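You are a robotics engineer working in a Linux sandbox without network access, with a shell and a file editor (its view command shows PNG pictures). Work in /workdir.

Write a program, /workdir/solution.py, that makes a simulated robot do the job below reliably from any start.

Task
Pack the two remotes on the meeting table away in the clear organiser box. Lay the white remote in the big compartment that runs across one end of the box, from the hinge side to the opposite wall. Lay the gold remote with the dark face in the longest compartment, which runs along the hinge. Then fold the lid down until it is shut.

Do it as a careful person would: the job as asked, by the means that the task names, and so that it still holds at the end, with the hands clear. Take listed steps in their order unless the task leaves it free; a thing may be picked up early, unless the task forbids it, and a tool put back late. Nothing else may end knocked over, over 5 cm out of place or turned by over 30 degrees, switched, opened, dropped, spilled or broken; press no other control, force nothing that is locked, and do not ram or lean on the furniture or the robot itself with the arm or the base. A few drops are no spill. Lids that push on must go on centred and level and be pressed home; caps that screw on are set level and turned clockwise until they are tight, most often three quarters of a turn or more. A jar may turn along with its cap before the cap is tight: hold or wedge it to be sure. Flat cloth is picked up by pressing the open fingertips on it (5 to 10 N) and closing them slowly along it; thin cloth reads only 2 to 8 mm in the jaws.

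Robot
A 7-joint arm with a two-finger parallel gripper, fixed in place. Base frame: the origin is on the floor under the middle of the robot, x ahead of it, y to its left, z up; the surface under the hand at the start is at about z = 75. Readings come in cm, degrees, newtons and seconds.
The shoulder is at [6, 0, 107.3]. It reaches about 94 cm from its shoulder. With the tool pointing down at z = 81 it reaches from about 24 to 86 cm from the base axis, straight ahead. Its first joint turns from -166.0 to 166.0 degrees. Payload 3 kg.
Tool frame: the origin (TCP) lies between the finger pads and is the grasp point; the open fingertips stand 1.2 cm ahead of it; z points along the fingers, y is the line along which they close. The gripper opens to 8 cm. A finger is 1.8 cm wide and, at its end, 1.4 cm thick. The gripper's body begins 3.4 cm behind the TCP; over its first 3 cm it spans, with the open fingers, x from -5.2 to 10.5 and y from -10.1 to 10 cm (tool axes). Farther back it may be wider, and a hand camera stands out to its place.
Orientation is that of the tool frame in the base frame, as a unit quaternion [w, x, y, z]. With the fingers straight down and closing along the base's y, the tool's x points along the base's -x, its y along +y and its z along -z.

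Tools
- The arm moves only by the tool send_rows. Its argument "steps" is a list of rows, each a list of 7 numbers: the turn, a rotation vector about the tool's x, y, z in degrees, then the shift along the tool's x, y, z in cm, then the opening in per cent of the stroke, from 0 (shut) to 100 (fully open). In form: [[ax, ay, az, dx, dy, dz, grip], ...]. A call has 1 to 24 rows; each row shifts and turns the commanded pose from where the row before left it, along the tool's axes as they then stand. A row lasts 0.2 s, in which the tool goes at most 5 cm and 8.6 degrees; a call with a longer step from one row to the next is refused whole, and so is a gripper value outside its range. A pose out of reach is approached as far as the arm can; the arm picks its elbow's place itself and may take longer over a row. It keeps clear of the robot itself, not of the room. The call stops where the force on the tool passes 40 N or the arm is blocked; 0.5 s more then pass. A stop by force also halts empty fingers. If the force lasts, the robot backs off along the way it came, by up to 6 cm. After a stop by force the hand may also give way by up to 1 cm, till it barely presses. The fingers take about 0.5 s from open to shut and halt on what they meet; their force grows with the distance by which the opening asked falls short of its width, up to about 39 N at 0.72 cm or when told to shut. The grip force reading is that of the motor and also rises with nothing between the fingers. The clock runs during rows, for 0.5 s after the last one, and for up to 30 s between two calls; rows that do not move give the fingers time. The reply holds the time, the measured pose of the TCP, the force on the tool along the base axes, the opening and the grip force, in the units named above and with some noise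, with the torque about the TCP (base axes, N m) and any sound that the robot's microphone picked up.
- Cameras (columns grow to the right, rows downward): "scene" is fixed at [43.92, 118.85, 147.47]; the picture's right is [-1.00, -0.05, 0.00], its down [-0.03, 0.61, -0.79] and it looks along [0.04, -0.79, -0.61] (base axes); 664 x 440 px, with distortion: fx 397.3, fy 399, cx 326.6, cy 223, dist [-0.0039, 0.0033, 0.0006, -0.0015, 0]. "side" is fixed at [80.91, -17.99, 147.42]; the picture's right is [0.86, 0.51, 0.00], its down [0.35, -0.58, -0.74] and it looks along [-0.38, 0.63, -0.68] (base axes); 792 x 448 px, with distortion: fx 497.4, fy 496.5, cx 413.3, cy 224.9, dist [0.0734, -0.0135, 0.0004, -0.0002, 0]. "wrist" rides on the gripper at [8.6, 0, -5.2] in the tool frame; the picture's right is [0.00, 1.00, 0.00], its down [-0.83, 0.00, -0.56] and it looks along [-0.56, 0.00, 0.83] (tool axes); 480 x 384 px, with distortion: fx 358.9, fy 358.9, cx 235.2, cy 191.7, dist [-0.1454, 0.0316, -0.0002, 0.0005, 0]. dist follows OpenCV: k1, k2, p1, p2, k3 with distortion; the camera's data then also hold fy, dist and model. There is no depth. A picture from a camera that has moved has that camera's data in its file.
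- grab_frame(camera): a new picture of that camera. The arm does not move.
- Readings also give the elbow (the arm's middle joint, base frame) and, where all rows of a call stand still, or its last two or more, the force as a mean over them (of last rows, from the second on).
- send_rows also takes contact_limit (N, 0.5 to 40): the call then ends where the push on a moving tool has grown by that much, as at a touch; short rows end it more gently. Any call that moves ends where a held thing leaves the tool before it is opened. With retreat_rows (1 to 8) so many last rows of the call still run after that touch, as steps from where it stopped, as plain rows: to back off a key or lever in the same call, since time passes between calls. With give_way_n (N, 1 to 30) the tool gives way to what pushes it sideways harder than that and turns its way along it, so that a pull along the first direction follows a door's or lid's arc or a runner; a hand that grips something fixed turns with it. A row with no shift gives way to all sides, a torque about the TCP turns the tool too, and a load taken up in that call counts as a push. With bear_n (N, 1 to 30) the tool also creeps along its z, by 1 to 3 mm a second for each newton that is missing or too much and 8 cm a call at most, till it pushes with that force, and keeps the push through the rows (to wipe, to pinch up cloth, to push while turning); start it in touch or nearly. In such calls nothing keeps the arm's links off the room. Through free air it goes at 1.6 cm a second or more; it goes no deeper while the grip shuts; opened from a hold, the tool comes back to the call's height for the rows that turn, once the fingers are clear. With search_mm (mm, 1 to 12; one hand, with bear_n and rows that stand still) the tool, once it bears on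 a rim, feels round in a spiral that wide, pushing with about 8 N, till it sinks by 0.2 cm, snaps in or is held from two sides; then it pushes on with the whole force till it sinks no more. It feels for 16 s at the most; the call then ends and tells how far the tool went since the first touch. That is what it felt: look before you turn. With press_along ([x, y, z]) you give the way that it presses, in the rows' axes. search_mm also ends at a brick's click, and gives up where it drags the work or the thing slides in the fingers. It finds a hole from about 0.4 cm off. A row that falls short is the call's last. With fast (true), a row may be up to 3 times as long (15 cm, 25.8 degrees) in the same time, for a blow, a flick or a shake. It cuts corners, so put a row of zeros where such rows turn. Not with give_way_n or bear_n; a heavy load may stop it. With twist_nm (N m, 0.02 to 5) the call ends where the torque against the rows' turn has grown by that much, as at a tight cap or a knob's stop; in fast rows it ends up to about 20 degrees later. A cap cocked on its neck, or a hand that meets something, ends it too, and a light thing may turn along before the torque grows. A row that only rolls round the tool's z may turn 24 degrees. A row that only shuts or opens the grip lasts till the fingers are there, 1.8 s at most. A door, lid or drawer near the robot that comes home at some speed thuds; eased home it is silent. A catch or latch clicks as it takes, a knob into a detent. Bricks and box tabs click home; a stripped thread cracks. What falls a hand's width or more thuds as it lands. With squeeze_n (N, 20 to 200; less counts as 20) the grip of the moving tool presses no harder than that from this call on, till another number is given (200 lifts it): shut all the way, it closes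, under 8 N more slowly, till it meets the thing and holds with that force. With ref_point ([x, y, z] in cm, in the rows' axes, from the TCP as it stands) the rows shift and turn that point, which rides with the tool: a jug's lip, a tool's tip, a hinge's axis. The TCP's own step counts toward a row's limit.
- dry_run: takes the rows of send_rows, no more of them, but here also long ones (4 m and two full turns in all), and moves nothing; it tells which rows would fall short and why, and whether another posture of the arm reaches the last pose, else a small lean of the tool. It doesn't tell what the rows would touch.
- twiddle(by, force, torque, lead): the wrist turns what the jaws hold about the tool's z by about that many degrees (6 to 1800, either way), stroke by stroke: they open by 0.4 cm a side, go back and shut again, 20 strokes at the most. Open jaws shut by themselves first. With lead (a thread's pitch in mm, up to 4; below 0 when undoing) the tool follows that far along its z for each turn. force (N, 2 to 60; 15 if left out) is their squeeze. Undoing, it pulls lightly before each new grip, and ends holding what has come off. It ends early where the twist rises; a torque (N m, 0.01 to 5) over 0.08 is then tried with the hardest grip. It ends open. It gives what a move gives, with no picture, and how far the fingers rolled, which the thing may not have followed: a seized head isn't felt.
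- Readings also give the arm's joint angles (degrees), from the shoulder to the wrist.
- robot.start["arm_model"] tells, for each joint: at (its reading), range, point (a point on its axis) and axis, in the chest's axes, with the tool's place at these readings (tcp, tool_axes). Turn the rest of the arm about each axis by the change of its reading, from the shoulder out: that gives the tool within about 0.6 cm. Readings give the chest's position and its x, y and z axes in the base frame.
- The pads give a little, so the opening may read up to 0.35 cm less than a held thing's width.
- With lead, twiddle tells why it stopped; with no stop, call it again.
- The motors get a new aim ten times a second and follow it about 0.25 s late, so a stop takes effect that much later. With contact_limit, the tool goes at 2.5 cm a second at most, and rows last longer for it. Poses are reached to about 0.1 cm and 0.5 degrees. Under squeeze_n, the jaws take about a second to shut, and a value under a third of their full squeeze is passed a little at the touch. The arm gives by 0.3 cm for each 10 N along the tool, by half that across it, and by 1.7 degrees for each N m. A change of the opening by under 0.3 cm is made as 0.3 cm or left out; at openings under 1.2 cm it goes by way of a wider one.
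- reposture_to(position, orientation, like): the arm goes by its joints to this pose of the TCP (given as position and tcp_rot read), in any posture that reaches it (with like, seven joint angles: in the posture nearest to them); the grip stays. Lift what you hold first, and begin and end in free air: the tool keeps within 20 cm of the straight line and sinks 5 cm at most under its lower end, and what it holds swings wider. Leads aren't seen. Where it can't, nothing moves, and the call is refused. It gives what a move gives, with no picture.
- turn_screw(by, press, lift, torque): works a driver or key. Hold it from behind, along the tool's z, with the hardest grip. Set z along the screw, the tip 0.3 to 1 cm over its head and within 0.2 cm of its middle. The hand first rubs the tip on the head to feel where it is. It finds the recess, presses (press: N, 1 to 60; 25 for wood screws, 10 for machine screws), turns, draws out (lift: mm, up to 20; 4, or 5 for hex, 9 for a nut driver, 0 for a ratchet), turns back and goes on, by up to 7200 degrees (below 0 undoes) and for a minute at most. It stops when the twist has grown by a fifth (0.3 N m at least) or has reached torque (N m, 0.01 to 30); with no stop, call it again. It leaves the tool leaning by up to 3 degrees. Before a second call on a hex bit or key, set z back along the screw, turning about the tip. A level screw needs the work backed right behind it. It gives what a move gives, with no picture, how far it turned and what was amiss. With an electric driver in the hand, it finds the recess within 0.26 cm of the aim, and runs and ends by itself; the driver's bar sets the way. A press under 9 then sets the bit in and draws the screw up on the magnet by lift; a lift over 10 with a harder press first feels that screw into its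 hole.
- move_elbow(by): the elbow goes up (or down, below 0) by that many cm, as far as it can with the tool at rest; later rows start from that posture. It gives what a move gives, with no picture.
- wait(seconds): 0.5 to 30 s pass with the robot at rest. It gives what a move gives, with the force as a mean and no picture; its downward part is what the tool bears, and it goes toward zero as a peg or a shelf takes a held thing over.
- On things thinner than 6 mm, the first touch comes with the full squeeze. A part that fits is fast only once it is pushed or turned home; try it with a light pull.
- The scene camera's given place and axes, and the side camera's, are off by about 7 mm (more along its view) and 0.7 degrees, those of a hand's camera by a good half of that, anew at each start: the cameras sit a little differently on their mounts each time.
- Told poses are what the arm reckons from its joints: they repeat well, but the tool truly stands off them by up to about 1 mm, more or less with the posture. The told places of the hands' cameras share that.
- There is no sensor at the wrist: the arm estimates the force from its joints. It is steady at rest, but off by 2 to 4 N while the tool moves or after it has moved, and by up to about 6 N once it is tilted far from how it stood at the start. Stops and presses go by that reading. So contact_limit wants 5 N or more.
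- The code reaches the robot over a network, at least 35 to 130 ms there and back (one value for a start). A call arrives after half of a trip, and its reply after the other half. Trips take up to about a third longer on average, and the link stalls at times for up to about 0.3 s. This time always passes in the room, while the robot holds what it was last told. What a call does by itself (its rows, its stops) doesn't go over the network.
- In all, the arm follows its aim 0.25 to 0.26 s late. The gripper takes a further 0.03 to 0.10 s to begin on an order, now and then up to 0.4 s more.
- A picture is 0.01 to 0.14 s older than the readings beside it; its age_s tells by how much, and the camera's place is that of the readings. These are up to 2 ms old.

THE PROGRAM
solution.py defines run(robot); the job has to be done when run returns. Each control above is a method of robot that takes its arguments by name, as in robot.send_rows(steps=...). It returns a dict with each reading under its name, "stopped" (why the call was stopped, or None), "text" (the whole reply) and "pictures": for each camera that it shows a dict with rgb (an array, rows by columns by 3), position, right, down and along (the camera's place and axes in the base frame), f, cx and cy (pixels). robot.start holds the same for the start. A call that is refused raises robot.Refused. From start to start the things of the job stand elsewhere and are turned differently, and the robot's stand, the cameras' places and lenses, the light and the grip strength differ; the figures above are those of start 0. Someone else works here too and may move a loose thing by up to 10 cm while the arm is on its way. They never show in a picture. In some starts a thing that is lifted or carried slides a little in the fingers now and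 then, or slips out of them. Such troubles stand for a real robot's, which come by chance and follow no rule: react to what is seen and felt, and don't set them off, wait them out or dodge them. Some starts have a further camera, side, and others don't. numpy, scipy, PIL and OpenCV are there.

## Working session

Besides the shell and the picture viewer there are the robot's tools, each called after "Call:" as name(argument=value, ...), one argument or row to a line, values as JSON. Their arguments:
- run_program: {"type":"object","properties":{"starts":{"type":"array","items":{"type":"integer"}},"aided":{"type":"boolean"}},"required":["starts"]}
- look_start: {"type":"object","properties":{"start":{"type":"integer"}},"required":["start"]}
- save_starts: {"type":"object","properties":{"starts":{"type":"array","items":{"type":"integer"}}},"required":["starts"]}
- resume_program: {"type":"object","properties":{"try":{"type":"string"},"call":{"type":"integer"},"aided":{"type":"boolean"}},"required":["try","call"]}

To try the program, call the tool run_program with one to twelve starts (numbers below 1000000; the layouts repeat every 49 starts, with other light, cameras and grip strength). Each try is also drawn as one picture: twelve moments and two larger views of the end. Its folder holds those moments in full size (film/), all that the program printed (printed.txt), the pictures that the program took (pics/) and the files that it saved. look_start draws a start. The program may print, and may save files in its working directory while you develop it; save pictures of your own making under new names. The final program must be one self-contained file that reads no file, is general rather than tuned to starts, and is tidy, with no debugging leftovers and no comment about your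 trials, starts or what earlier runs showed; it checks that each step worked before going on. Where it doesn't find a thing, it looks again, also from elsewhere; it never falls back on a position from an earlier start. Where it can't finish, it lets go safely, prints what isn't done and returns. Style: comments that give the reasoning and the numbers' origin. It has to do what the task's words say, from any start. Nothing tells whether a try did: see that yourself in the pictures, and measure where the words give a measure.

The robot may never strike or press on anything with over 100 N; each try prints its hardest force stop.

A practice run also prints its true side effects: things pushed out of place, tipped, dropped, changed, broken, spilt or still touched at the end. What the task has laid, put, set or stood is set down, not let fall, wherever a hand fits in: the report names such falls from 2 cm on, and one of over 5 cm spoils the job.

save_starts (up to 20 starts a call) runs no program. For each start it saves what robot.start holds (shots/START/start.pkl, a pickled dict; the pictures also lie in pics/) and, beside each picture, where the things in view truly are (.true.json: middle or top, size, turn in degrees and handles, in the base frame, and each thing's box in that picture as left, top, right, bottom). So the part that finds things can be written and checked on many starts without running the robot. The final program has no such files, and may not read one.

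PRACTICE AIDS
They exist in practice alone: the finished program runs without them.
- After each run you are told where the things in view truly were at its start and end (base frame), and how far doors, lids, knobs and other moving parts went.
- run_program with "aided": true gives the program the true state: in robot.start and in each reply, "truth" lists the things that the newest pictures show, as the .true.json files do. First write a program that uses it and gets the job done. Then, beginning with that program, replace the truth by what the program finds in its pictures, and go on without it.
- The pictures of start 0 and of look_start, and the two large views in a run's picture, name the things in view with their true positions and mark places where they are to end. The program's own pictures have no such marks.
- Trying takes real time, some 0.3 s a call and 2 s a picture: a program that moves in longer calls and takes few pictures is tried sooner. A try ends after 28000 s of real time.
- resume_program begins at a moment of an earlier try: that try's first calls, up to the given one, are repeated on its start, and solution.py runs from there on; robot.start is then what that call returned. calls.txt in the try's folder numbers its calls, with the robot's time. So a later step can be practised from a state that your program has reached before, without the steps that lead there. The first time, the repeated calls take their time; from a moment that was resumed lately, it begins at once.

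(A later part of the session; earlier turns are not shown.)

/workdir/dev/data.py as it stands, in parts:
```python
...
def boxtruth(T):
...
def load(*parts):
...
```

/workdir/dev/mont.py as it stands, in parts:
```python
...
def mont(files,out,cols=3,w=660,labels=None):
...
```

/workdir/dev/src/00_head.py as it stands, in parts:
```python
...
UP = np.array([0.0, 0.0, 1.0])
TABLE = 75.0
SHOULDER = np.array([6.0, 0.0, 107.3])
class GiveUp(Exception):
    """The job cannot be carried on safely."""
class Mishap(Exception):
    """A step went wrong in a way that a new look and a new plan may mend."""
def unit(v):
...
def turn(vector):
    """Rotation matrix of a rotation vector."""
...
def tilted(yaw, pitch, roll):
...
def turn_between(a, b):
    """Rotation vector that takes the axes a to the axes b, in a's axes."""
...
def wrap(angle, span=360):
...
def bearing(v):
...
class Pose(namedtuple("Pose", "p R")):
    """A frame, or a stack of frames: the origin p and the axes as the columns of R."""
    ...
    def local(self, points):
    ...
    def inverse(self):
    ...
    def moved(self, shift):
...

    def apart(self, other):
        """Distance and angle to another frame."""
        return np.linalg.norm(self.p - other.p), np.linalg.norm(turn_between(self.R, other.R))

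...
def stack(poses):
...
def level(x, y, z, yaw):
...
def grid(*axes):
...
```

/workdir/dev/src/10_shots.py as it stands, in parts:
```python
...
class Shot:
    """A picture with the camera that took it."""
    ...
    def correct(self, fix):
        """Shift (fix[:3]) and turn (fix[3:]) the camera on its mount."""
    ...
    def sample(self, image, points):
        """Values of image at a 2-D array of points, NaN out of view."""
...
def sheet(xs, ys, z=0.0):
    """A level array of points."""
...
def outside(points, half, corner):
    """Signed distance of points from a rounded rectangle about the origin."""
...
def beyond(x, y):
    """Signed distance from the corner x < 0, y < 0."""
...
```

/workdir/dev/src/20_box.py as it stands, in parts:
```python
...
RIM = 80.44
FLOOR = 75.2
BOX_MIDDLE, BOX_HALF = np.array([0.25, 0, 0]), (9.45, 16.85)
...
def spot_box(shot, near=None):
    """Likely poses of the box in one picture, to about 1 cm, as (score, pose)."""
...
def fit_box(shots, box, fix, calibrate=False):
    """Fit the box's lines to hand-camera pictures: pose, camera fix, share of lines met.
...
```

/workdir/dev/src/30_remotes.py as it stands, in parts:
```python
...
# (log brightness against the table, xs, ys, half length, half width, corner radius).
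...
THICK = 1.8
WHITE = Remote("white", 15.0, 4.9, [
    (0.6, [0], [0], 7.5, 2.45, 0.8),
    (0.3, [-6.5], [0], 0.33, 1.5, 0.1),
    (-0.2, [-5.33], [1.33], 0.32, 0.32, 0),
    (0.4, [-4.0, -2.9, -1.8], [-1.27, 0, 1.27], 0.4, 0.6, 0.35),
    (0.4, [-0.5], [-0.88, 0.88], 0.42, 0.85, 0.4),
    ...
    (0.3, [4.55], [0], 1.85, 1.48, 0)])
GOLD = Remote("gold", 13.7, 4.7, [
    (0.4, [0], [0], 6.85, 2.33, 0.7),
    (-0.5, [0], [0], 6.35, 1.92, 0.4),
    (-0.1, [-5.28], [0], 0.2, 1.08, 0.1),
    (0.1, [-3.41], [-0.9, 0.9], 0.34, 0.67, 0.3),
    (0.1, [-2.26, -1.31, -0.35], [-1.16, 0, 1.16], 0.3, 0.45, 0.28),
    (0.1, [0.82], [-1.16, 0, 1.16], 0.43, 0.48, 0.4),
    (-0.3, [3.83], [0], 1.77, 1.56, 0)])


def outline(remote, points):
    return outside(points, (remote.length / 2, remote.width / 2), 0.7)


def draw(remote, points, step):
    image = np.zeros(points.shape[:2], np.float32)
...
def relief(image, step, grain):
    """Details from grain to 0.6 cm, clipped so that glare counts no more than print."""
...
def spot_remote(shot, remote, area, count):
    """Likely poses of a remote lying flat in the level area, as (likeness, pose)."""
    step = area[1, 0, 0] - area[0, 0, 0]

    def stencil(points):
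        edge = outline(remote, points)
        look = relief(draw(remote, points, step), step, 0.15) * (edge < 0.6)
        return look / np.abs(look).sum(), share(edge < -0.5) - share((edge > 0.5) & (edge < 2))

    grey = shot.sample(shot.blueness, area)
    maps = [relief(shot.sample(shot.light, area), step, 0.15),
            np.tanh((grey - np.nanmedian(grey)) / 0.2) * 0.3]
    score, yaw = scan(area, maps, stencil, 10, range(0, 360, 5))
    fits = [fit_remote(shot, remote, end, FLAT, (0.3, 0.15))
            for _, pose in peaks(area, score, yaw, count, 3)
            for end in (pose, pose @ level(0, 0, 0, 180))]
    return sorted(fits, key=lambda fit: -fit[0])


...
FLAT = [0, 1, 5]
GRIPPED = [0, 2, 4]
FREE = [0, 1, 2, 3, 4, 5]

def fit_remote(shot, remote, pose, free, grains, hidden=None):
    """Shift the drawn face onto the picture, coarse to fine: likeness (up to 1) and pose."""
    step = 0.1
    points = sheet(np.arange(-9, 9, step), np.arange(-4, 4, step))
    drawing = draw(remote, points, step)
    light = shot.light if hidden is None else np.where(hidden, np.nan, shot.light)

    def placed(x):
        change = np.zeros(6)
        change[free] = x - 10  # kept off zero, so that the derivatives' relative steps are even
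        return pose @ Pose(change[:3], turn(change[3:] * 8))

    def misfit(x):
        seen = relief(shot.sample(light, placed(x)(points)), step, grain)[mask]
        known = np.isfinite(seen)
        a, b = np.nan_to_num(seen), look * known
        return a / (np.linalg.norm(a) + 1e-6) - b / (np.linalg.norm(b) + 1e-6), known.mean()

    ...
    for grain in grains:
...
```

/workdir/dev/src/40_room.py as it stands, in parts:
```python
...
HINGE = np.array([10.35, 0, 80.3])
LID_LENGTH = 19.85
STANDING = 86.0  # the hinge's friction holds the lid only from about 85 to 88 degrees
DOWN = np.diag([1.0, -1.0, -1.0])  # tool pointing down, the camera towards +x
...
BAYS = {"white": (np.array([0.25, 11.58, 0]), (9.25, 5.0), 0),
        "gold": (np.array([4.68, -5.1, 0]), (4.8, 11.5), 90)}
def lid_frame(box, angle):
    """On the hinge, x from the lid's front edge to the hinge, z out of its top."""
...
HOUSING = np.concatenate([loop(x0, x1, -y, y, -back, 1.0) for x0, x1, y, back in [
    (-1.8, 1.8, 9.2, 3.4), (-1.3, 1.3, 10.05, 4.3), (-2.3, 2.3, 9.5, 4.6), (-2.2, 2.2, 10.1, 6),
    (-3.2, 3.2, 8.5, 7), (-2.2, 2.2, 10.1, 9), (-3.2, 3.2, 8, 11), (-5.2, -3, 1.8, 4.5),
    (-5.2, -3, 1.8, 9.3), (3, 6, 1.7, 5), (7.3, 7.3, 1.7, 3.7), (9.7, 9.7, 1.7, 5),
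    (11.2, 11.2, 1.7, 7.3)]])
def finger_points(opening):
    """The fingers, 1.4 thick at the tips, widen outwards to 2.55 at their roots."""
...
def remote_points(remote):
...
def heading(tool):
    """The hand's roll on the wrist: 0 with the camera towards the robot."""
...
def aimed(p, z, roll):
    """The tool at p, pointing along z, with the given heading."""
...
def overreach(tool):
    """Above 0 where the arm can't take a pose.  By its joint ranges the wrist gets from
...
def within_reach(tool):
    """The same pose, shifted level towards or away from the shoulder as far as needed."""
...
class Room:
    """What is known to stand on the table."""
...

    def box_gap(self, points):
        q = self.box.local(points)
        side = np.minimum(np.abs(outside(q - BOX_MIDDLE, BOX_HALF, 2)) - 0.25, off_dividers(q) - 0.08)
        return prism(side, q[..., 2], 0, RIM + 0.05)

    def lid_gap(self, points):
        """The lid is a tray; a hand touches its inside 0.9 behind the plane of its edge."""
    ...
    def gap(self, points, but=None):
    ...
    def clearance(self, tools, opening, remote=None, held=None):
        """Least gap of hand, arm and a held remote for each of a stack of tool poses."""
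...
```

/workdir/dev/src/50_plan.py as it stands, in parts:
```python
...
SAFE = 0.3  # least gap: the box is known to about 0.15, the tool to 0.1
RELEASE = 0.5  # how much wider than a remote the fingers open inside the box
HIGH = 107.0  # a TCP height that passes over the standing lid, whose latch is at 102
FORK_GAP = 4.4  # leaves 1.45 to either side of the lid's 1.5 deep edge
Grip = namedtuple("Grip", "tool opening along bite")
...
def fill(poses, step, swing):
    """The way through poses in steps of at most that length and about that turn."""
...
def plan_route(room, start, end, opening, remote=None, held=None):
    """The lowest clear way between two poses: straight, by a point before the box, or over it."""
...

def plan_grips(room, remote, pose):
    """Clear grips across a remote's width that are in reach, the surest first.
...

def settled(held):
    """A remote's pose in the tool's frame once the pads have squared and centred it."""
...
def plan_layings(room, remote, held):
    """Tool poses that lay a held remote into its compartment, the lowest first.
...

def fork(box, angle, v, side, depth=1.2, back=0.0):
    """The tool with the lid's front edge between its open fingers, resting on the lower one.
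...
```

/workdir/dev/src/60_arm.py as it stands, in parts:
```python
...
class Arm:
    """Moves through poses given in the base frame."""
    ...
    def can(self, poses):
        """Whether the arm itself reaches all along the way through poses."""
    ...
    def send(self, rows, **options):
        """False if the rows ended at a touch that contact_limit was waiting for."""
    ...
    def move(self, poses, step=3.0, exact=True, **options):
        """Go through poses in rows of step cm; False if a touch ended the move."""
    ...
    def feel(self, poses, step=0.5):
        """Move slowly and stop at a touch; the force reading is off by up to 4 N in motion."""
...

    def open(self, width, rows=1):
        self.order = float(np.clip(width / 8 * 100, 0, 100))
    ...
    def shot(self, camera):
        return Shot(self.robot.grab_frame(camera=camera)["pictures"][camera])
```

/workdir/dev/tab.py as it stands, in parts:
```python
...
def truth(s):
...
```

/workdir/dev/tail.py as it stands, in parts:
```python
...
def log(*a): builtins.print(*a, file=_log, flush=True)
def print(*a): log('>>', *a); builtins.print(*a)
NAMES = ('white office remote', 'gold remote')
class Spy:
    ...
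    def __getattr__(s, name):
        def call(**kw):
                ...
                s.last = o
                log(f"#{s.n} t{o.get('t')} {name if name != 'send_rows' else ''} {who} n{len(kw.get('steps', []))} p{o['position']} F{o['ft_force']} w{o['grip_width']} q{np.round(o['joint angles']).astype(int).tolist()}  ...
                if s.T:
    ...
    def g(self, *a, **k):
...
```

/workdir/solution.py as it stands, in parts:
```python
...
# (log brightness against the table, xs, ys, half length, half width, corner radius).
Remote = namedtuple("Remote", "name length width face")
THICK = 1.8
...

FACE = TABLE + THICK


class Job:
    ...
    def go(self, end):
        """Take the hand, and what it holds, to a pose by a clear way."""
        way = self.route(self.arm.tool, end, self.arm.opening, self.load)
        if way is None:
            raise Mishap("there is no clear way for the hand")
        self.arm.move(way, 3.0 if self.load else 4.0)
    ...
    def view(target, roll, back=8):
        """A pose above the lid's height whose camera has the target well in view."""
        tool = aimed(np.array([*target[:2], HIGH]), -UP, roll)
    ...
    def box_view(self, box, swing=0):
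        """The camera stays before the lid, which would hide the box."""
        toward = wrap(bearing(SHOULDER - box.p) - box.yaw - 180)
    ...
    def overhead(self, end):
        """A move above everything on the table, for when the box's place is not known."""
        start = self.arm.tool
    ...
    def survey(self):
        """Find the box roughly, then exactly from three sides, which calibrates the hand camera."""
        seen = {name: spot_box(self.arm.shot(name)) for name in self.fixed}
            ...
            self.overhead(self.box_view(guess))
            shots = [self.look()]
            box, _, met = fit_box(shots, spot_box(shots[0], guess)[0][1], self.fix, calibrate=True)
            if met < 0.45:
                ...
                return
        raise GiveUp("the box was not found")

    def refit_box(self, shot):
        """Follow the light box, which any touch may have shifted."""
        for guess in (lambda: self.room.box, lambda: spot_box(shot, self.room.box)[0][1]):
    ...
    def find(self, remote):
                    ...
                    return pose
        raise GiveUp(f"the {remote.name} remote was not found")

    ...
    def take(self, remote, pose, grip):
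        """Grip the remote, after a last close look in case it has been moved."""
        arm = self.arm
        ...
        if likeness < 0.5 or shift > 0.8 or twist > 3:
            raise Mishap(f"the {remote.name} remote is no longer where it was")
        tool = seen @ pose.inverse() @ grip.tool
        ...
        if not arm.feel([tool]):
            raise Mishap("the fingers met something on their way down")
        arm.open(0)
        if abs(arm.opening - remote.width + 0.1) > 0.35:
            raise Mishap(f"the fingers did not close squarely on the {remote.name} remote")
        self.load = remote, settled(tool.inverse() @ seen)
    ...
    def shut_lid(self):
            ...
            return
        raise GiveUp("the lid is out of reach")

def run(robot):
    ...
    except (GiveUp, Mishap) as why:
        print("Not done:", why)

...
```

View /workdir/dev/m1.png

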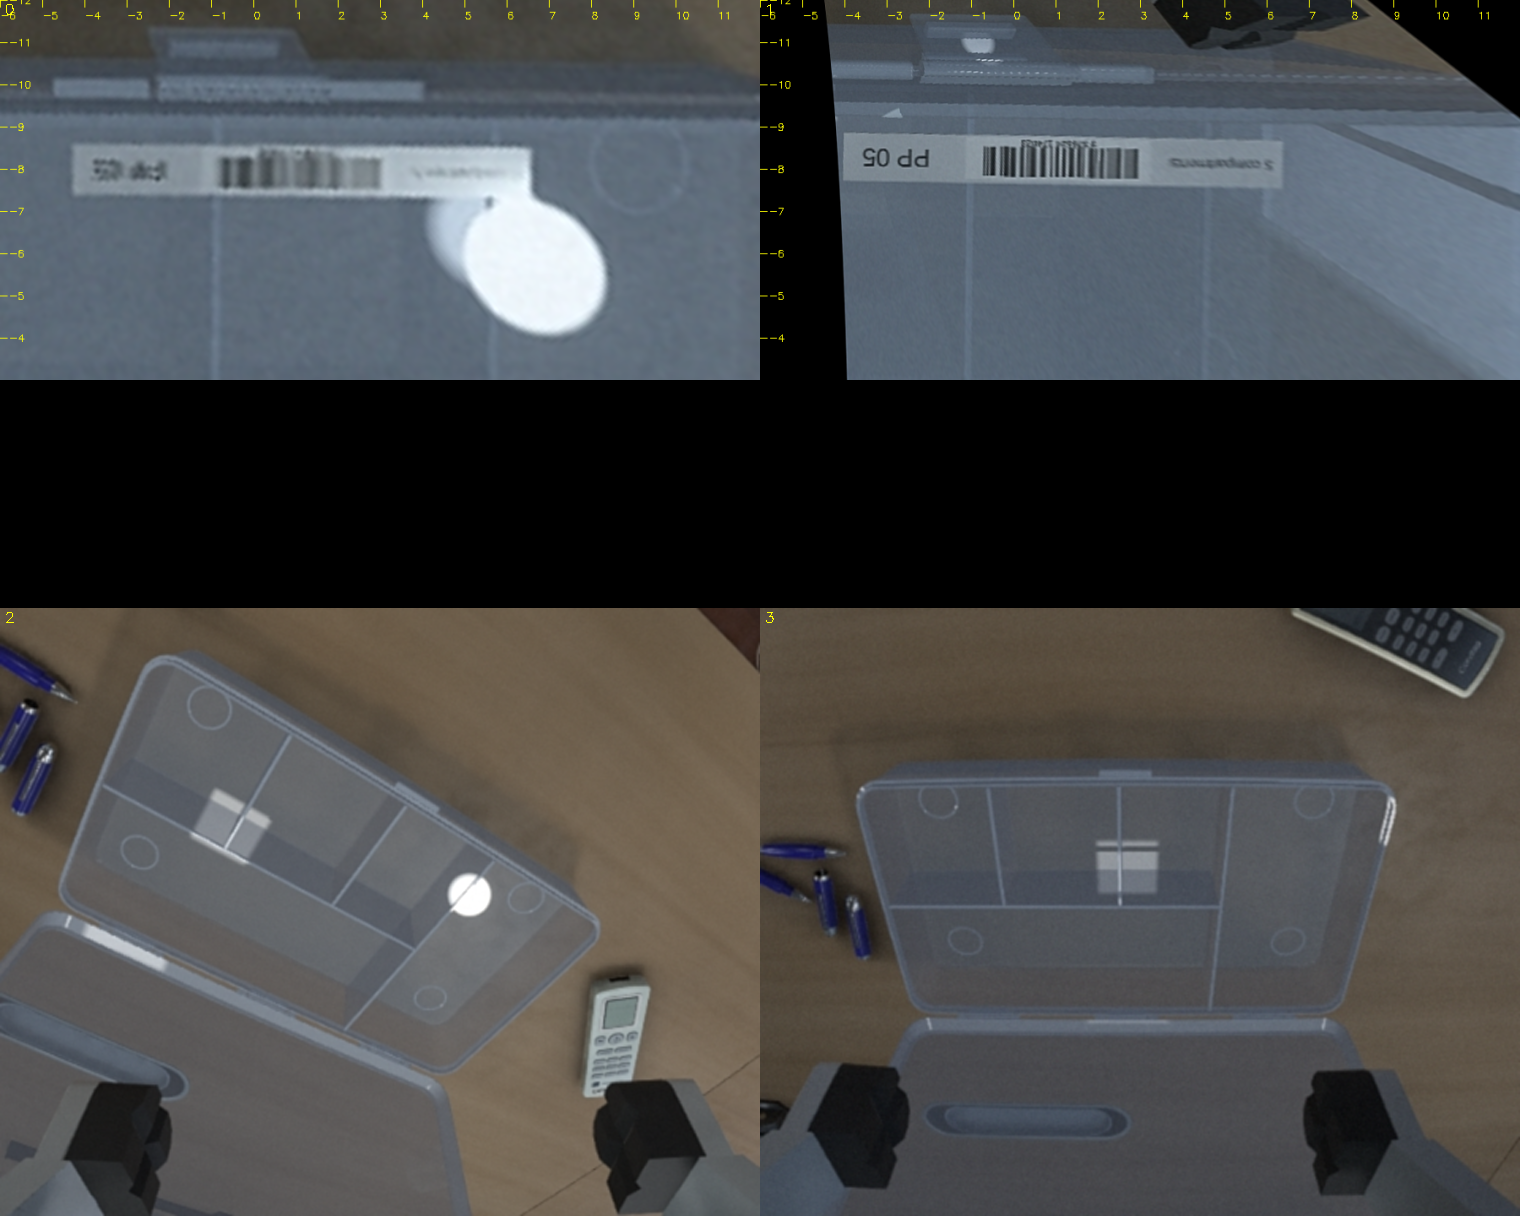

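```bash
cd /workdir/dev && python3 - <<'P'
import re
def sub(f,a,b,n=1):
    s=open('src/'+f).read(); assert s.count(a)>=1,(f,a); open('src/'+f,'w').write(s.replace(a,b) if n==0 else s.replace(a,b,n))
# ---- head
sub('00_head.py','''    def apart(self, other):''','''    def only(self, which):
        return Pose(self.p[which], self.R[which])

    def apart(self, other):''')
# ---- remotes
sub('30_remotes.py','''Remote = namedtuple("Remote", "name length width face")''','''# keys is the stretch of x that carries keys, which no finger may press.
Remote = namedtuple("Remote", "name length width keys face")''')
sub('30_remotes.py','15.0, 4.9, [','15.0, 4.9, (-4.4, 2.0), [')
sub('30_remotes.py','13.7, 4.7, [','13.7, 4.7, (-3.8, 1.3), [')
sub('30_remotes.py','''    (-0.3, [3.83], [0], 1.77, 1.56, 0)])
''','''    (-0.3, [3.83], [0], 1.77, 1.56, 0)])
# The label on the lid is found in the same way as a remote's face.
LABEL = Remote("label", 10.7, 1.2, None, [
    (0.35, [0], [0], 5.35, 0.6, 0),
    (-0.2, [-0.05], [0], 1.9, 0.38, 0),
    (0.05, [-4.05], [0], 0.85, 0.22, 0)])
LABEL_SHUT = level(-8.0, 1.2, 81.6, 90)
''')
sub('30_remotes.py','''    return outside(points, (remote.length / 2, remote.width / 2), 0.7)''','''    return outside(points, (remote.length / 2, remote.width / 2), 0.6)''')
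sub('30_remotes.py','fit_remote(shot, remote, end, FLAT','fit_remote([shot], remote, end, FLAT')
s=open('src/30_remotes.py').read(); i=s.index('def fit_remote')
open('src/30_remotes.py','w').write(s[:i]+'''def fit_remote(shots, remote, pose, free, grains=(0.3, 0.1)):
    """Shift the drawn face onto the pictures, coarse to fine: likeness (up to 1) and pose."""
    step = 0.1
    points = sheet(np.arange(-9, 9, step), np.arange(-4, 4, step))
    drawing = draw(remote, points, step)

    def placed(x):
        change = np.zeros(6)
        change[free] = x - 10  # kept off zero, so that the derivatives' relative steps are even
        return pose @ Pose(change[:3], turn(change[3:] * 8))

    def misfit(x):
        face = placed(x)(points)
        seen = np.concatenate([relief(shot.sample(shot.light, face), step, grain)[mask] for shot in shots])
        known = np.isfinite(seen)
        a, b = np.nan_to_num(seen), look * known
        return a / (np.linalg.norm(a) + 1e-6) - b / (np.linalg.norm(b) + 1e-6), known.mean()

    x, mask = np.full(len(free), 10.0), outline(remote, points) < 0.4
    for grain in grains:
        look = np.tile(relief(drawing, step, grain)[mask], len(shots))
        x = least_squares(lambda x: misfit(x)[0], x, diff_step=0.003, max_nfev=12, ftol=1e-3,
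                          bounds=(5, 15)).x
    error, shown = misfit(x)
    return (1 - error @ error / 2) * min(1, shown / 0.5), placed(x)


class Wood:
    """A map of where some picture shows bare table around the box."""

    def __init__(self, shots, box):
        self.box, span = box, np.arange(-60, 60, 0.5)
        area, bare = box(sheet(span, span, TABLE)), np.zeros((len(span),) * 2, bool)
        for shot in shots:
            tone = shot.sample(cv2.GaussianBlur(shot.tone, (0, 0), 1), area)
            if np.isfinite(tone[80:, 60:200]).any():
                tone -= np.nanmedian(tone[80:, 60:200], axis=(0, 1))  # mostly wood, by the box and behind it
                light = tone.mean(axis=2, keepdims=True)  # shadows change this, but not the hue
                bare |= (np.abs(tone - light).max(axis=2) < 0.08) & (np.abs(light[..., 0]) < 0.5)
        self.bare = cv2.erode(bare.astype(np.uint8), np.ones((5, 5), np.uint8)) > 0

    def doubt(self, points):
        """The share of points that are not known to have 1 cm of bare table around them."""
        u, v = np.clip(self.box.local(points)[..., :2] * 2 + 120, 0, 239).astype(int).reshape(-1, 2).T
        return 1 - self.bare[u, v].mean()
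''')
# ---- room
sub('40_room.py','''    def box_gap(self, points):
        q = self.box.local(points)
        side''','''    def with_lid(self, lid):
        room = Room(self.box, lid)
        room.remotes = self.remotes
        return room

    def box_gap(self, points):
        q = self.box.local(points)
        side''')
# ---- plans
s=open('src/50_plan.py').read()
i=s.index('def plan_grips'); j=s.index('def settled')
s=s[:i]+'''def plan_grips(room, remote, pose, sure=False):
    """Clear grips across a remote's width that are in reach, the best first.

    A grip near an end leaves the other end free to go into the box first.  Pitching the
    tool gains reach; a slight roll or a shallow bite lifts the hand over the box's rim.
    With sure, only plain deep grips count, and only with room to spare.
    """
    end = remote.length / 2 - 1.25  # the pads just fit between here and the rounded corners
    choices = ([-1, 1], [0, -10, 10, -20, 20], [0], [1.4]) if sure else (
        [-1, -0.75, -0.5, 0, 0.5, 0.75, 1], [0, -10, 10, -20, 20, -28, 28, -35, 35],
        [0, -3, 3, -6, 6, -9, 9], [1.4, 1.15, 0.9, 0.7])
    along, pitch, roll, depth, flip = grid(*choices, [0, 180]).T
    R = tilted(0, pitch, roll) @ tilted(flip, 0, 0) @ DOWN
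    tips = (grid([-0.9, 0.9], [-remote.width / 2, remote.width / 2], [1.2]) @ np.swapaxes(R, 1, 2))[..., 2]
    p = np.c_[along * end - 0.6 * R[:, 0, 2], 0 * along, -depth - tips.min(axis=1)]
    bite = depth - remote.width * np.abs(R[:, 2, 1])  # of the higher finger
    tools = pose @ Pose(p, R)
    blind = R[:, 0, 0] * along > 0  # the camera looks at the short end and misses a slide
    cost = (3 * (1.4 - bite) + 1 - np.abs(along) + 0.02 * np.abs(pitch) + 0.03 * np.abs(roll) + 1.5 * blind
            + 0.2 * np.maximum(overreach(tools) + 3, 0) + 0.002 * np.abs(heading(tools) - 45))
    usable = np.flatnonzero((overreach(tools) < -1.5) & ~blind if sure else (overreach(tools) < 0) & (bite > 0.45))
    found = []
    for play, risk in ((2.0, 0), (1.1, 0.3), (RELEASE + 0.1, 1.0))[:1 if sure else 3]:
        if usable.size:
            clear = room.clearance(tools.only(usable), remote.width + play, remote) >= (1.0 if sure else 0.25)
            found += [(cost[i] + risk, Grip(tools.only(i), remote.width + play, along[i], bite[i]))
                      for i in usable[clear]]
            usable = usable[~clear]
    return [grip for _, grip in sorted(found, key=lambda entry: entry[0])]


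def plan_presses(room, remote, pose):
    """Tool poses with the shut fingertips on a remote's display or logo, clear of its keys,
    and for each a cost: flat tips hold the remote best against turning."""
    end, yaw, pitch, roll = grid([-1, 1], range(0, 360, 15), range(-40, 41, 10), range(-30, 31, 10)).T
    R = tilted(yaw, pitch, roll) @ DOWN
    hand = np.r_[finger_points(0), HOUSING] @ np.swapaxes(R, 1, 2)
    low = hand[..., 2:].min(axis=1, keepdims=True)
    touching = hand[..., 2:] < low + 0.05
    p = np.outer(end, [remote.length / 2 - 1.3, 0, 0]) - (hand * touching).sum(axis=1) / touching.sum(axis=1)
    hand += p[:, None]
    first, last = remote.keys
    keys = outside(hand - [(first + last) / 2, 0, 0], ((last - first) / 2, remote.width / 2), 0)
    tools = pose @ Pose(p, R)
    usable = np.flatnonzero((beyond(keys, hand[..., 2] - 0.1).min(axis=1) > 0.5) & (overreach(tools) < 0))
    usable = usable[room.clearance(tools.only(usable), 0, remote) > SAFE]
    return tools.only(usable), (0.03 * np.abs(pitch) + 0.06 * np.abs(roll))[usable]


def plan_slide(room, goal, remote, pose, wood):
    """A press and a short straight drag over bare table that bring a remote to where it
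    has a sure grip in the room goal."""
    presses, cost = plan_presses(room, remote, pose)
    body = pose(remote_points(remote))
    least = min(room.gap(body, remote).min() - 0.1, 1.0)
    options = []
    for shift in grid(range(-26, 27, 2), range(-26, 27, 2), [0]):
        length = np.linalg.norm(shift)
        swept = body + np.linspace(0, 1, int(length / 1.5) + 2)[:, None, None] * shift
        if 0 < length < 27 and room.gap(swept, remote).min() > least:
            new = swept[outline(remote, pose.local(swept)) > 2]
            options.append((length + (150 * wood.doubt(new) if new.size else 0), length, shift))
    for _, length, shift in sorted(options, key=lambda option: option[0]):
        if not plan_grips(goal, remote, pose.moved(shift), sure=True):
            continue
        # Pulled by its leading end a remote follows; pushed, it may swing round.
        rank = cost - unit((presses.p - pose.p) * [1, 1, 0]) @ shift / length
        usable = np.argsort(rank)
        for part in np.linspace(1, 0, int(length / 2) + 2):
            tools = presses.only(usable).moved(part * shift)
            if usable.size:
                usable = usable[(overreach(tools) < 0) & (room.clearance(tools, 0, remote) > SAFE)]
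        for i in usable[:4]:
            yield presses.only(i), shift


def plan_staging(room, remote, held, wood):
    """Tool poses that set a held remote on bare table near its compartment, where it has
    a sure grip while the lid stands."""
    u, v, yaw = grid(range(-24, 13, 3), range(-24, 43, 3), range(0, 360, 30)).T
    places = room.box @ Pose(np.c_[u, v, 0 * u + FACE], tilted(yaw, 0, 0))
    tools, bodies = places @ held.inverse(), places(remote_points(remote))
    apart = np.minimum(room.gap(bodies, remote), outside(room.box.local(bodies) - BOX_MIDDLE, BOX_HALF, 2))
    usable = np.flatnonzero((overreach(tools) < -2) & (apart.min(axis=1) > 2))
    cost = np.linalg.norm(np.c_[u, v] - BAYS[remote.name][0][:2], axis=1)
    for i in sorted(usable, key=lambda i: cost[i] + 150 * wood.doubt(bodies[i])):
        if (room.clearance(tools.only([i]), remote.width + 2, remote)[0] > SAFE
                and plan_grips(room.with_lid(STANDING), remote, places.only(i), sure=True)):
            yield tools.only(i)


'''+s[j:]
i=s.index('def fork')
s=s[:i]+'''def fork(box, angle, v, side, back=0.0):
    """The tool with the lid's front edge between its open fingers, a lip on the lower one.

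    The tool leans 10 degrees at the standing lid and 42 at the shut one: enough for the
    lower finger to carry the lip, and little enough for the housing to clear the table.
    """
    R = box.R @ tilted(0, -np.interp(angle, [0, STANDING], [42, 10]), 0) @ tilted(90 * side, 0, 0) @ DOWN
    return Pose(lid_frame(box, angle)([-LIP, v, -0.1]) + (FORK_GAP / 2 - back) * side * R[:, 1], R)


def plan_swings(box):
    """Ways from before the shut lid up to above the standing one, by either lip."""
    for v, side in itertools.product((LIP_V, -LIP_V), (-1, 1)):
        arc = [fork(box, angle, v, side) for angle in np.r_[-2.5, 0, 2, np.linspace(5, STANDING, 15)]]
        free = fork(box, STANDING, v, side, back=1.45)
        yield [arc[0].moved(box.R @ [-3, 0, 1.5]), arc[0].moved(box.R @ [-1.5, 0, 0]), *arc,
               free, free.moved(-6 * free.R[:, 2])]
'''
open('src/50_plan.py','w').write(s)
sub('40_room.py','LID_LENGTH = 19.85\n','LIP, LIP_V = 20.4, 3.6  # the lips beside the latch: how far from the hinge, and where along v\n')
sub('40_room.py','STANDING = 86.0','FACE = TABLE + THICK\nSTANDING = 86.0')
sub('60_arm.py','''    def open(self, width, rows=1):''','''    def drag(self, shift):
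        """Shift level while bearing down with 8 N, which the reading's error cannot undo."""
        count = int(np.ceil(np.linalg.norm(shift) / 0.6))
        rows = [[0, 0, 0, 0, 0, 0, self.order]] * 4 + self.rows([self.tool.moved(shift / count)]) * count
        for first in range(0, len(rows), 24):
            self.send(rows[first:first + 24], bear_n=8, press_along=list(map(float, -self.tool.R[2])))

    def reposture(self, tool):
        """Go by the joints into the plain posture: the elbow up, the forearm not rolled."""
        x, y, z, w = map(float, Rotation.from_matrix(tool.R).as_quat())
        like = [bearing(tool.p - SHOULDER), 0, 0, 110, 0, 70, -heading(tool)]
        self.reading = self.robot.reposture_to(position=list(map(float, tool.p)), orientation=[w, x, y, z],
                                               like=list(map(float, like)))

    def open(self, width, rows=1):''')
P
cat > src/70_job.py <<'E'
# ---------------------------------------------------------------- the job

class Job:
    def __init__(self, robot):
        self.arm = Arm(robot)
        self.fixed = [name for name in robot.start["pictures"] if name != "wrist"]
        self.fix = np.zeros(6)  # the hand camera's true seat on its mount
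        self.offsets = {}  # how far each fixed camera sees things from where they are
        self.views = []  # the pictures since the last move of a thing
        self.room = None
        self.load = None  # the remote in the fingers and its pose in the tool's frame
        self.taken_at = None  # the tool's pose when it gripped the load
        self.packed = []
        self.shut = False

    # ------------------------------------------------------------ moving and looking

    def route(self, start, end, opening, load=None):
        return plan_route(self.room, start, end, opening, *(load or ()))

    def go(self, end):
        """Take the hand, and what it holds, to a pose by a clear way."""
        way = self.route(self.arm.tool, end, self.arm.opening, self.load)
        if way is None:
            raise Mishap("there is no clear way for the hand")
        self.arm.move(way, 3.0 if self.load else 4.0)

    def overhead(self, end):
        """A move above everything on the table, for when the box's place is not known."""
        start = self.arm.tool
        self.arm.move([within_reach(start.moved(UP * max(HIGH - start.p[2], 0))), end], 4.0)

    @staticmethod
    def above(tool, height):
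        return within_reach(tool.moved(height * UP))

    def over(self, tool):
        """High enough for a remote to clear the rim, on a line parallel to the leaning lid."""
        return tool.moved(self.room.box.R @ [-0.5, 0, 6.5])

    def back_off(self):
        ends = [self.above(self.arm.tool, 6.5), within_reach(self.over(self.arm.tool))]
        self.arm.move([ends[self.room.clearance(stack(ends), self.arm.opening).argmax()]], 1.5)

    def untwist(self):
        """Leaning the tool near the robot swings the elbow aside, which would cost reach later."""
        angles, tool = self.arm.reading["joint angles"], self.arm.tool
        if abs(angles[2]) > 45 or abs(angles[4]) > 90:
            # High enough for a move by the joints, which may sag 5 cm, to clear the lid.
            self.arm.move([self.above(tool, max(HIGH + 10 - tool.p[2], 0))], 4.0, exact=False)
            place = SHOULDER + 42 * unit((tool.p - SHOULDER) * [1, 1, 0]) + 12 * UP
            self.arm.reposture(aimed(place, -UP, 45))

    def look(self):
        self.views.append(self.arm.shot("wrist").correct(self.fix))
        return self.views[-1]

    def fixed_shots(self):
        shots = [self.arm.shot(name) for name in self.fixed]
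        for name, shot in zip(self.fixed, shots):
            shot.eye = shot.eye.moved(-self.offsets.get(name, np.zeros(3)))
        self.views += shots
        return shots

    @staticmethod
    def view(target, roll, back=8):
        """A pose above the lid's height whose camera has the target well in view."""
        tool = aimed(np.array([*target[:2], HIGH]), -UP, roll)
        return within_reach(tool.moved(back * tool.R[:, 0]))

    def box_view(self, box, swing=0):
        """The camera stays before the lid, which would hide the box."""
        toward = wrap(bearing(SHOULDER - box.p) - box.yaw - 180)
        return self.view(box([-1, 0, 0]), np.clip(toward + swing, -88, 88) - toward, 12)

    # ------------------------------------------------------------ the box

    def survey(self):
        """Find the box roughly, then exactly from three sides, which calibrates the hand camera."""
        self.arm.open(8)
        seen = {name: spot_box(self.arm.shot(name)) for name in self.fixed}
        guesses = [pose for _, pose in sorted(sum(seen.values(), []), key=lambda guess: -guess[0])]
        sweep = [level(0, 0, 0, yaw) @ level(62, 0, 0, 0) for yaw in (0, 30, -30, 60, -60, 90, -90)]
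        for guess in guesses[:3] + sweep:
            if not 35 < np.linalg.norm((guess.p - SHOULDER)[:2]) < 90:
                continue
            self.overhead(self.box_view(guess))
            shots = [self.look()]
            box, _, met = fit_box(shots, spot_box(shots[0], guess)[0][1], self.fix, calibrate=True)
            if met < 0.45:
                continue
            for swing in (-80, 80):
                self.overhead(self.box_view(box, swing))
                shots.append(self.look())
            box, fix, met = fit_box(shots, box, self.fix, calibrate=True)
            if met > 0.5:
                self.room = self.room or Room(box, STANDING)
                self.room.box, self.fix = box, fix
                for name, guesses in seen.items():
                    close = [pose.p - box.p for _, pose in guesses if np.all(np.less(pose.apart(box), (6, 6)))]
                    self.offsets[name] = close[0] if close else np.zeros(3)
                return
        raise GiveUp("the box was not found")

    def refit_box(self, shot):
        """Follow the light box, which any touch may have shifted."""
        for guess in (lambda: self.room.box, lambda: spot_box(shot, self.room.box)[0][1]):
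            box, _, met = fit_box([shot], guess(), self.fix)
            log('   met', met, box.p, box.yaw)
            if met > 0.4:
                self.room.box = box
                return True
        return False

    def inspect(self):
        """See where the box stands now, whether its lid is down, and what lies in its place."""
        self.views = []
        self.untwist()
        self.go(self.box_view(self.room.box))
        self.arm.open(8)
        shot = self.look()
        if not self.refit_box(shot):
            self.survey()
            self.overhead(self.box_view(self.room.box))
            shot = self.look()
        # The label rises 0.3 for each degree that the lid stays open.
        label = self.room.box @ LABEL_SHUT
        likeness, seen = max((fit_remote([shot], LABEL, label.moved(rise * UP), [0, 2]) for rise in range(4)),
                             key=lambda fit: fit[0])
        log('   label', likeness, label.local(seen.p))
        self.room.lid = 0.0 if likeness > 0.55 else STANDING
        self.shut = likeness > 0.55 and seen.p[2] - label.p[2] < 0.5
        if self.room.lid == STANDING:
            self.packed = [remote for remote in (WHITE, GOLD) if self.in_place(remote, shot)]

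    def in_place(self, remote, shot):
        """Whether a remote shows lying on the floor of its compartment."""
        middle, half, _ = BAYS[remote.name]
        xs, ys = self.room.box(middle)[:2, None] + np.arange(-20, 20, 0.2)
        likeness, pose = spot_remote(shot, remote, sheet(xs, ys, FLOOR + THICK), 3)[0]
        log('   in place', remote.name, likeness, self.room.box.local(pose.p))
        if likeness > 0.62:
            self.room.remotes[remote.name] = pose
        return likeness > 0.62 and self.inside(remote, pose)

    def inside(self, remote, pose):
        middle, half, _ = BAYS[remote.name]
        corners = self.room.box.local(pose(remote_points(remote)))
        return outside(corners - middle, half, 0).max() < 0.6 and corners[:, 2].max() < RIM - 0.5

    # ------------------------------------------------------------ finding a remote

    def sightings(self, remote, shots):
        """Where the fixed cameras suggest that a remote lies, the likeliest first."""
        xs, ys = self.room.box.p[:2, None] + np.arange(-65, 65, 0.25)
        found = [fit for shot in shots for fit in spot_remote(shot, remote, sheet(xs, ys, FACE), 4)
                 if 15 < np.linalg.norm((fit[1].p - SHOULDER)[:2]) < 105]
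        poses = [pose for _, pose in sorted(found, key=lambda fit: -fit[0])]
        return [pose for i, pose in enumerate(poses) if all(pose.apart(other)[0] > 6 for other in poses[:i])]

    def examine(self, remote, near):
        """The remote's pose if it lies near there: flat on the table, or else as two views show it."""
        xs, ys = near[:2, None] + np.arange(-26, 26, 0.2)
        self.go(self.view(near, 0))
        shots = [self.look()]
        likeness, pose = spot_remote(shots[0], remote, sheet(xs, ys, FACE), 3)[0]
        log('   examine', remote.name, likeness, self.room.box.local(pose.p))
        if likeness > 0.75 and self.on_table(remote, pose):
            return pose
        self.go(self.view(near, 75))
        shots.append(self.look())
        guesses = [pose for shot in shots for z in (FACE, FACE + 3, RIM + THICK + 0.5)
                   for _, pose in spot_remote(shot, remote, sheet(xs, ys, z), 1)]
        likeness, pose = max((fit_remote(shots, remote, guess, FREE, (0.5, 0.3, 0.15)) for guess in guesses),
                             key=lambda fit: fit[0])
        log('   examine free', remote.name, likeness, self.room.box.local(pose.p), pose.R[2])
        if likeness < 0.6:
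            return None
        if self.on_table(remote, pose):
            return fit_remote(shots, remote, level(*pose.p[:2], FACE, pose.yaw), FLAT)[1]
        return pose

    def on_table(self, remote, pose):
        body = self.room.box.local(pose(remote_points(remote)))
        return body[:, 2].max() < FACE + 1.5 and outside(body - BOX_MIDDLE, BOX_HALF, 2).min() > -0.7

    def find(self, remote):
        """Look where the remote was last, where the fixed cameras suggest, then all round the box."""
        shots = self.fixed_shots()
        guesses = {other.name: self.sightings(other, shots) for other in (WHITE, GOLD) if other not in self.packed}
        places = [pose.p for pose in guesses[remote.name][:3]]
        if remote.name in self.room.remotes:
            places.insert(0, self.room.remotes[remote.name].p)
        self.room.remotes.update({name: poses[0] for name, poses in guesses.items() if poses})
        places += list(self.room.box(grid([-20, 0, 20], [10, 35, -15], [0])))
        for i, place in enumerate(places):
            if all(np.linalg.norm((place - other)[:2]) > 6 for other in places[:i]):
                pose = self.examine(remote, place)
                if pose is not None:
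                    self.room.remotes[remote.name] = pose
                    return pose
        raise GiveUp(f"the {remote.name} remote was not found")

    # ------------------------------------------------------------ handling a remote

    def way_to(self, tool, opening):
        """The way from here down to a pose at a remote, if it is clear and in reach."""
        above = self.above(tool, 9)
        way = self.route(self.arm.tool, above, opening)
        clear = self.room.box_gap(stack(fill([above, tool], 0.5, 4))(finger_points(opening))).min() > 0.2
        clear &= self.room.lid_gap(stack(fill([above, tool], 1, 4))(HOUSING)).min() > 0.3
        return way + [tool] if way and clear and self.arm.can(way + [tool]) else None

    def approach(self, remote, pose, tool, opening):
        """Stop above a remote for a last look, in case it has been moved; correct tool by it."""
        self.arm.open(opening)
        self.go(self.above(tool, 9))
        likeness, seen = fit_remote([self.look()], remote, pose, FLAT)
        shift, twist = seen.apart(pose)
        log('   close look', likeness, shift, twist)
        if likeness < 0.5 or shift > 0.9 or twist > 3:
            raise Mishap(f"the {remote.name} remote is no longer where it was")
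        return seen, seen @ pose.inverse() @ tool

    def take(self, remote, pose, grip):
        arm = self.arm
        pose, tool = self.approach(remote, pose, grip.tool, grip.opening)
        arm.move([self.above(tool, 3)], 2.0)
        if not arm.feel([tool]):
            raise Mishap("the fingers met something on their way down")
        arm.open(0)
        if abs(arm.opening - remote.width + 0.1) > 0.35:
            arm.open(grip.opening)
            raise Mishap(f"the fingers did not close squarely on the {remote.name} remote")
        self.load, self.taken_at = (remote, settled(arm.tool.inverse() @ pose)), arm.tool
        log('   grip', grip.along, grip.bite, grip.opening, self.load[1].p, 'blind' if self.load[1].p[0] < -1 else '')
        self.slid()
        arm.move([self.above(arm.tool, 6.5)], 1.5)

    def slid(self):
        """Look at the load; True if it has slid in the fingers."""
        remote, held = self.load
        tool = self.arm.tool
        likeness, pose = fit_remote([self.look()], remote, tool @ held, GRIPPED)
        seen = tool.inverse() @ pose
        shift, twist = seen.apart(held)
        log('   in hand', likeness, held.local(seen.p), turn_between(held.R, seen.R))
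        if likeness < 0.45 or (shift < 0.45 and twist < 2.5):
            return False
        self.load = remote, seen
        return True

    def let_go(self, opening):
        remote, held = self.load
        self.room.remotes[remote.name] = self.arm.tool @ held
        self.arm.open(opening, rows=3)
        self.load = None
        self.back_off()

    def set_down(self, tool):
        """Lower the load until it bears on the table."""
        self.go(self.above(tool, 4))
        self.arm.feel([tool.moved(-0.15 * UP)])
        self.let_go(self.load[0].width + 1.2)

    def laying_from(self, start, before, remote, held):
        """A laying that the arm can reach from start, after the poses before."""
        for height, laying in plan_layings(self.room, remote, held):
            carry = self.route(start, self.over(laying), remote.width, (remote, held))
            if carry and self.arm.can(before + carry + [laying]):
                log('   laying height', height)
                return laying
        return None

    def pack(self, remote, pose, grips):
        """Take a remote straight into its compartment; False if no grip allows that."""
        least = 0.5 if remote is WHITE else 1
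        for grip in [grip for grip in grips if grip.bite > 1.1 and abs(grip.along) >= least][:12]:
            way, held = self.way_to(grip.tool, grip.opening), settled(grip.tool.inverse() @ pose)
            laying = way and self.laying_from(self.above(grip.tool, 6.5), way, remote, held)
            if laying:
                break
        else:
            return False
        self.take(remote, pose, grip)
        self.slid()
        while True:
            if self.load[1].apart(held) > (0.3, 0):
                pass
            self.go(self.over(laying))
            if not self.slid():
                break
            laying = self.laying_from(self.arm.tool, [], *self.load)
            if laying is None:
                raise Mishap(f"the {remote.name} remote slid too far in the fingers")
        if not self.arm.feel([laying]):
            log('   touch', self.arm.tool.p - laying.p)
            if self.arm.tool.apart(laying)[0] > 0.8:
                raise Mishap("the hand met something above the compartment")
        self.let_go(remote.width + RELEASE)
        return True

    def stage(self, remote, pose, grips):
        """Carry a remote to where it can be gripped well; False if it cannot be taken."""
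        wood = Wood(self.views, self.room.box)
        for grip in grips[:12]:
            way, held = self.way_to(grip.tool, grip.opening), settled(grip.tool.inverse() @ pose)
            for tool in itertools.islice(plan_staging(self.room, remote, held, wood), 4 if way else 0):
                carry = self.route(self.above(grip.tool, 6.5), self.above(tool, 4), remote.width, (remote, held))
                if carry and self.arm.can(way + carry + [tool]):
                    self.take(remote, pose, grip)
                    self.set_down(tool)
                    return True
        return False

    def slide(self, remote, pose, goal):
        """Drag a remote by a fingertip to where it can be gripped well in the room goal."""
        arm = self.arm
        plans = plan_slide(self.room, goal, remote, pose, Wood(self.views, self.room.box))
        for press, shift in itertools.islice(plans, 16):
            way = self.way_to(press, 0)
            if way and arm.can(way + [press.moved(shift)]):
                break
        else:
            return False
        log('   slide', pose.local(press.p), press.R[2], self.room.box.R.T @ shift)
        pose, press = self.approach(remote, pose, press, 5)
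        arm.open(0)
        arm.move([self.above(press, 1.5)], 2.0)
        if arm.feel([press.moved(-0.8 * UP)], 0.3) or arm.tool.p[2] > press.p[2] + 0.6:
            raise Mishap(f"the fingertips did not come down on the {remote.name} remote")
        arm.drag(shift)
        self.room.remotes[remote.name] = pose.moved(shift)
        self.back_off()
        return True

    def advance(self, remote):
        """The next step that brings a remote nearer to its compartment."""
        pose = self.find(remote)
        if self.inside(remote, pose):
            self.packed.append(remote)
            return
        room, standing = self.room, self.room.with_lid(STANDING)
        grips, flat = plan_grips(room, remote, pose), self.on_table(remote, pose)
        deep = [grip for grip in grips if grip.bite > 1.1]
        if room.lid == STANDING:
            if (self.pack(remote, pose, deep) or (flat and self.slide(remote, pose, room))
                    or self.stage(remote, pose, grips)):
                return
            if flat:  # the standing lid bars the arm's way
                return self.swing_lid(down=True)
        elif flat and plan_grips(standing, remote, pose, sure=True):
            return self.swing_lid(down=False)
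        elif (self.stage(remote, pose, deep) or (flat and self.slide(remote, pose, room))
              or self.stage(remote, pose, grips)):
            return
        raise GiveUp(f"the hand cannot get at the {remote.name} remote")

    # ------------------------------------------------------------ the lid

    def swing_lid(self, down):
        """Carry the lid on one finger between standing and shut."""
        arm = self.arm
        self.inspect()
        for swing in plan_swings(self.room.box):
            swing = swing[::-1] if down else swing
            way = overreach(stack(swing)).max() < -1 and self.route(arm.tool, swing[0], FORK_GAP)
            if way and arm.can(way + swing[2::3] + swing[-1:]):
                break
        else:
            raise GiveUp("the lid is out of reach")
        arm.open(FORK_GAP)
        arm.move(way)
        if down:
            arm.move(swing[1:-5], 1.0)
            arm.move(swing[-5:], 0.25)
        else:
            arm.move(swing[1:6], 0.3)
            arm.move(swing[6:-3], 1.0)
            self.look()
            arm.move(swing[-3:], 0.3)
        self.room.lid = 0.0 if down else STANDING
        self.back_off()

    # ------------------------------------------------------------ the whole

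    def recover(self):
        """After a mishap: put back what is still held, and lift the hand clear."""
        if self.load and self.arm.opening < 1:
            remote, held = self.load
            self.room.remotes[remote.name], self.load = self.arm.tool @ held, None
        self.back_off()
        if self.load:
            self.set_down(self.taken_at)

    def run(self):
        self.survey()
        for _ in range(24):
            try:
                self.inspect()
                loose = [remote for remote in (WHITE, GOLD) if remote not in self.packed]
                if loose:
                    self.advance(loose[0])
                elif self.shut:
                    return
                else:
                    self.swing_lid(down=True)
            except (Mishap, self.arm.robot.Refused) as mishap:
                print("Trying again:", mishap)
                self.recover()
        raise GiveUp("too many steps went wrong")


def run(robot):
    job = Job(robot)
    try:
        job.run()
    except (GiveUp, Mishap) as why:
        print("Not done:", why)
E
python3 - <<'P'
s=open('/workdir/dev/src/70_job.py').read()
a='''        self.take(remote, pose, grip)
        self.slid()
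        while True:
            if self.load[1].apart(held) > (0.3, 0):
                pass
            self.go(self.over(laying))
            if not self.slid():
                break
            laying = self.laying_from(self.arm.tool, [], *self.load)
            if laying is None:
                raise Mishap(f"the {remote.name} remote slid too far in the fingers")
'''
b='''        self.take(remote, pose, grip)
        arrived = False
        for _ in range(6):
            if self.slid():
                laying = self.laying_from(self.arm.tool, [], *self.load)
                if laying is None:
                    raise Mishap(f"the {remote.name} remote slid too far in the fingers")
            elif arrived:
                break
            self.go(self.over(laying))
            arrived = True
'''
assert a in s; s=s.replace(a,b).replace("        self.slid()\n        arm.move([self.above(arm.tool, 6.5)], 1.5)","        self.look()\n        arm.move([self.above(arm.tool, 6.5)], 1.5)")
open('/workdir/dev/src/70_job.py','w').write(s)
P
cat > t13.py <<'E'
import time,sys,pickle
from data import *
G=load(); globals().update(G)
np.set_printoptions(suppress=True,linewidth=200,precision=1)
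def job(s):
    T=truth(s); x,y,a=boxtruth(T); room=Room(level(x,y,0,a),86); o=f'{s:2d}'
    st=start(s); wood=Wood([Shot(p) for k,p in st['pictures'].items() if k!='wrist'],room.box)
    for rem,nm in((WHITE,'white office remote'),(GOLD,'gold remote')): room.remotes[rem.name]=level(*T[nm]['centre'][:2],76.8,T[nm]['yaw']+90)
    for rem in(WHITE,GOLD):
        pose=room.remotes[rem.name]; room.lid=86; gs=[g for g in plan_grips(room,rem,pose) if g.bite>1.1 and abs(g.along)>=(0.5 if rem is WHITE else 1)]
        if gs:
            h=gs[0].tool.inverse()@pose
            if h.p[0]<-1: o+=f' | {rem.name} blind'
            else: continue
        for lid in (86,0):
            t=time.time(); room.lid=lid; p=next(plan_slide(room,room,rem,pose,wood),None)
            o+=f' | {rem.name} lid {lid} {time.time()-t:.0f}s'
            if p:
                press,shift=p; o+=f' at {pose.local(press.p)} z {(pose.R.T@press.R)[2]*57} shift {room.box.R.T@shift} to {room.box.local(pose.p+shift)[:2]}'
                if lid==0:
                    q=pose.moved(shift); g=plan_grips(room,rem,q)[0]; held=settled(g.tool.inverse()@q); t=time.time(); tool=next(plan_staging(room,rem,held,wood),None)
                    if tool: o+=f' stage {room.box.local((tool@held).p)[:2]} {(tool@held).yaw-a:.0f} {time.time()-t:.0f}s'
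                break
    return o,wood.bare
from multiprocessing import Pool
S=[0,3,5,11,16,17,19,20,21,24,26,27,36,38,39,44,45,46]; ims=[]
with Pool(2) as P:
    for o,b in P.imap(job,S): print(o); ims.append(np.repeat(b[...,None],3,2).astype(np.uint8)*200)
from mont import mont
mont(ims,'m1.png',6,200,[str(s) for s in S])
E
export OMP_NUM_THREADS=1 OPENBLAS_NUM_THREADS=1; time python3 t13.py
```

```text
 0 | white blind | white lid 86 1s | white lid 0 1s
 3 | white lid 86 1s | white lid 0 1s
 5
11
16 | white lid 86 1s | white lid 0 1s
17 | white lid 86 1s | white lid 0 1s
19 | gold lid 86 1s | gold lid 0 1s
20 | white lid 86 1s | white lid 0 1s
21 | gold lid 86 1s | gold lid 0 1s
24 | white lid 86 1s | white lid 0 1s
26
27
36 | white lid 86 1s | white lid 0 1s
38
39
44
45 | white lid 86 1s | white lid 0 1s
46 | white lid 86 1s | white lid 0 1s
real	0m21.381s
user	0m36.620s
sys	0m3.097s
```

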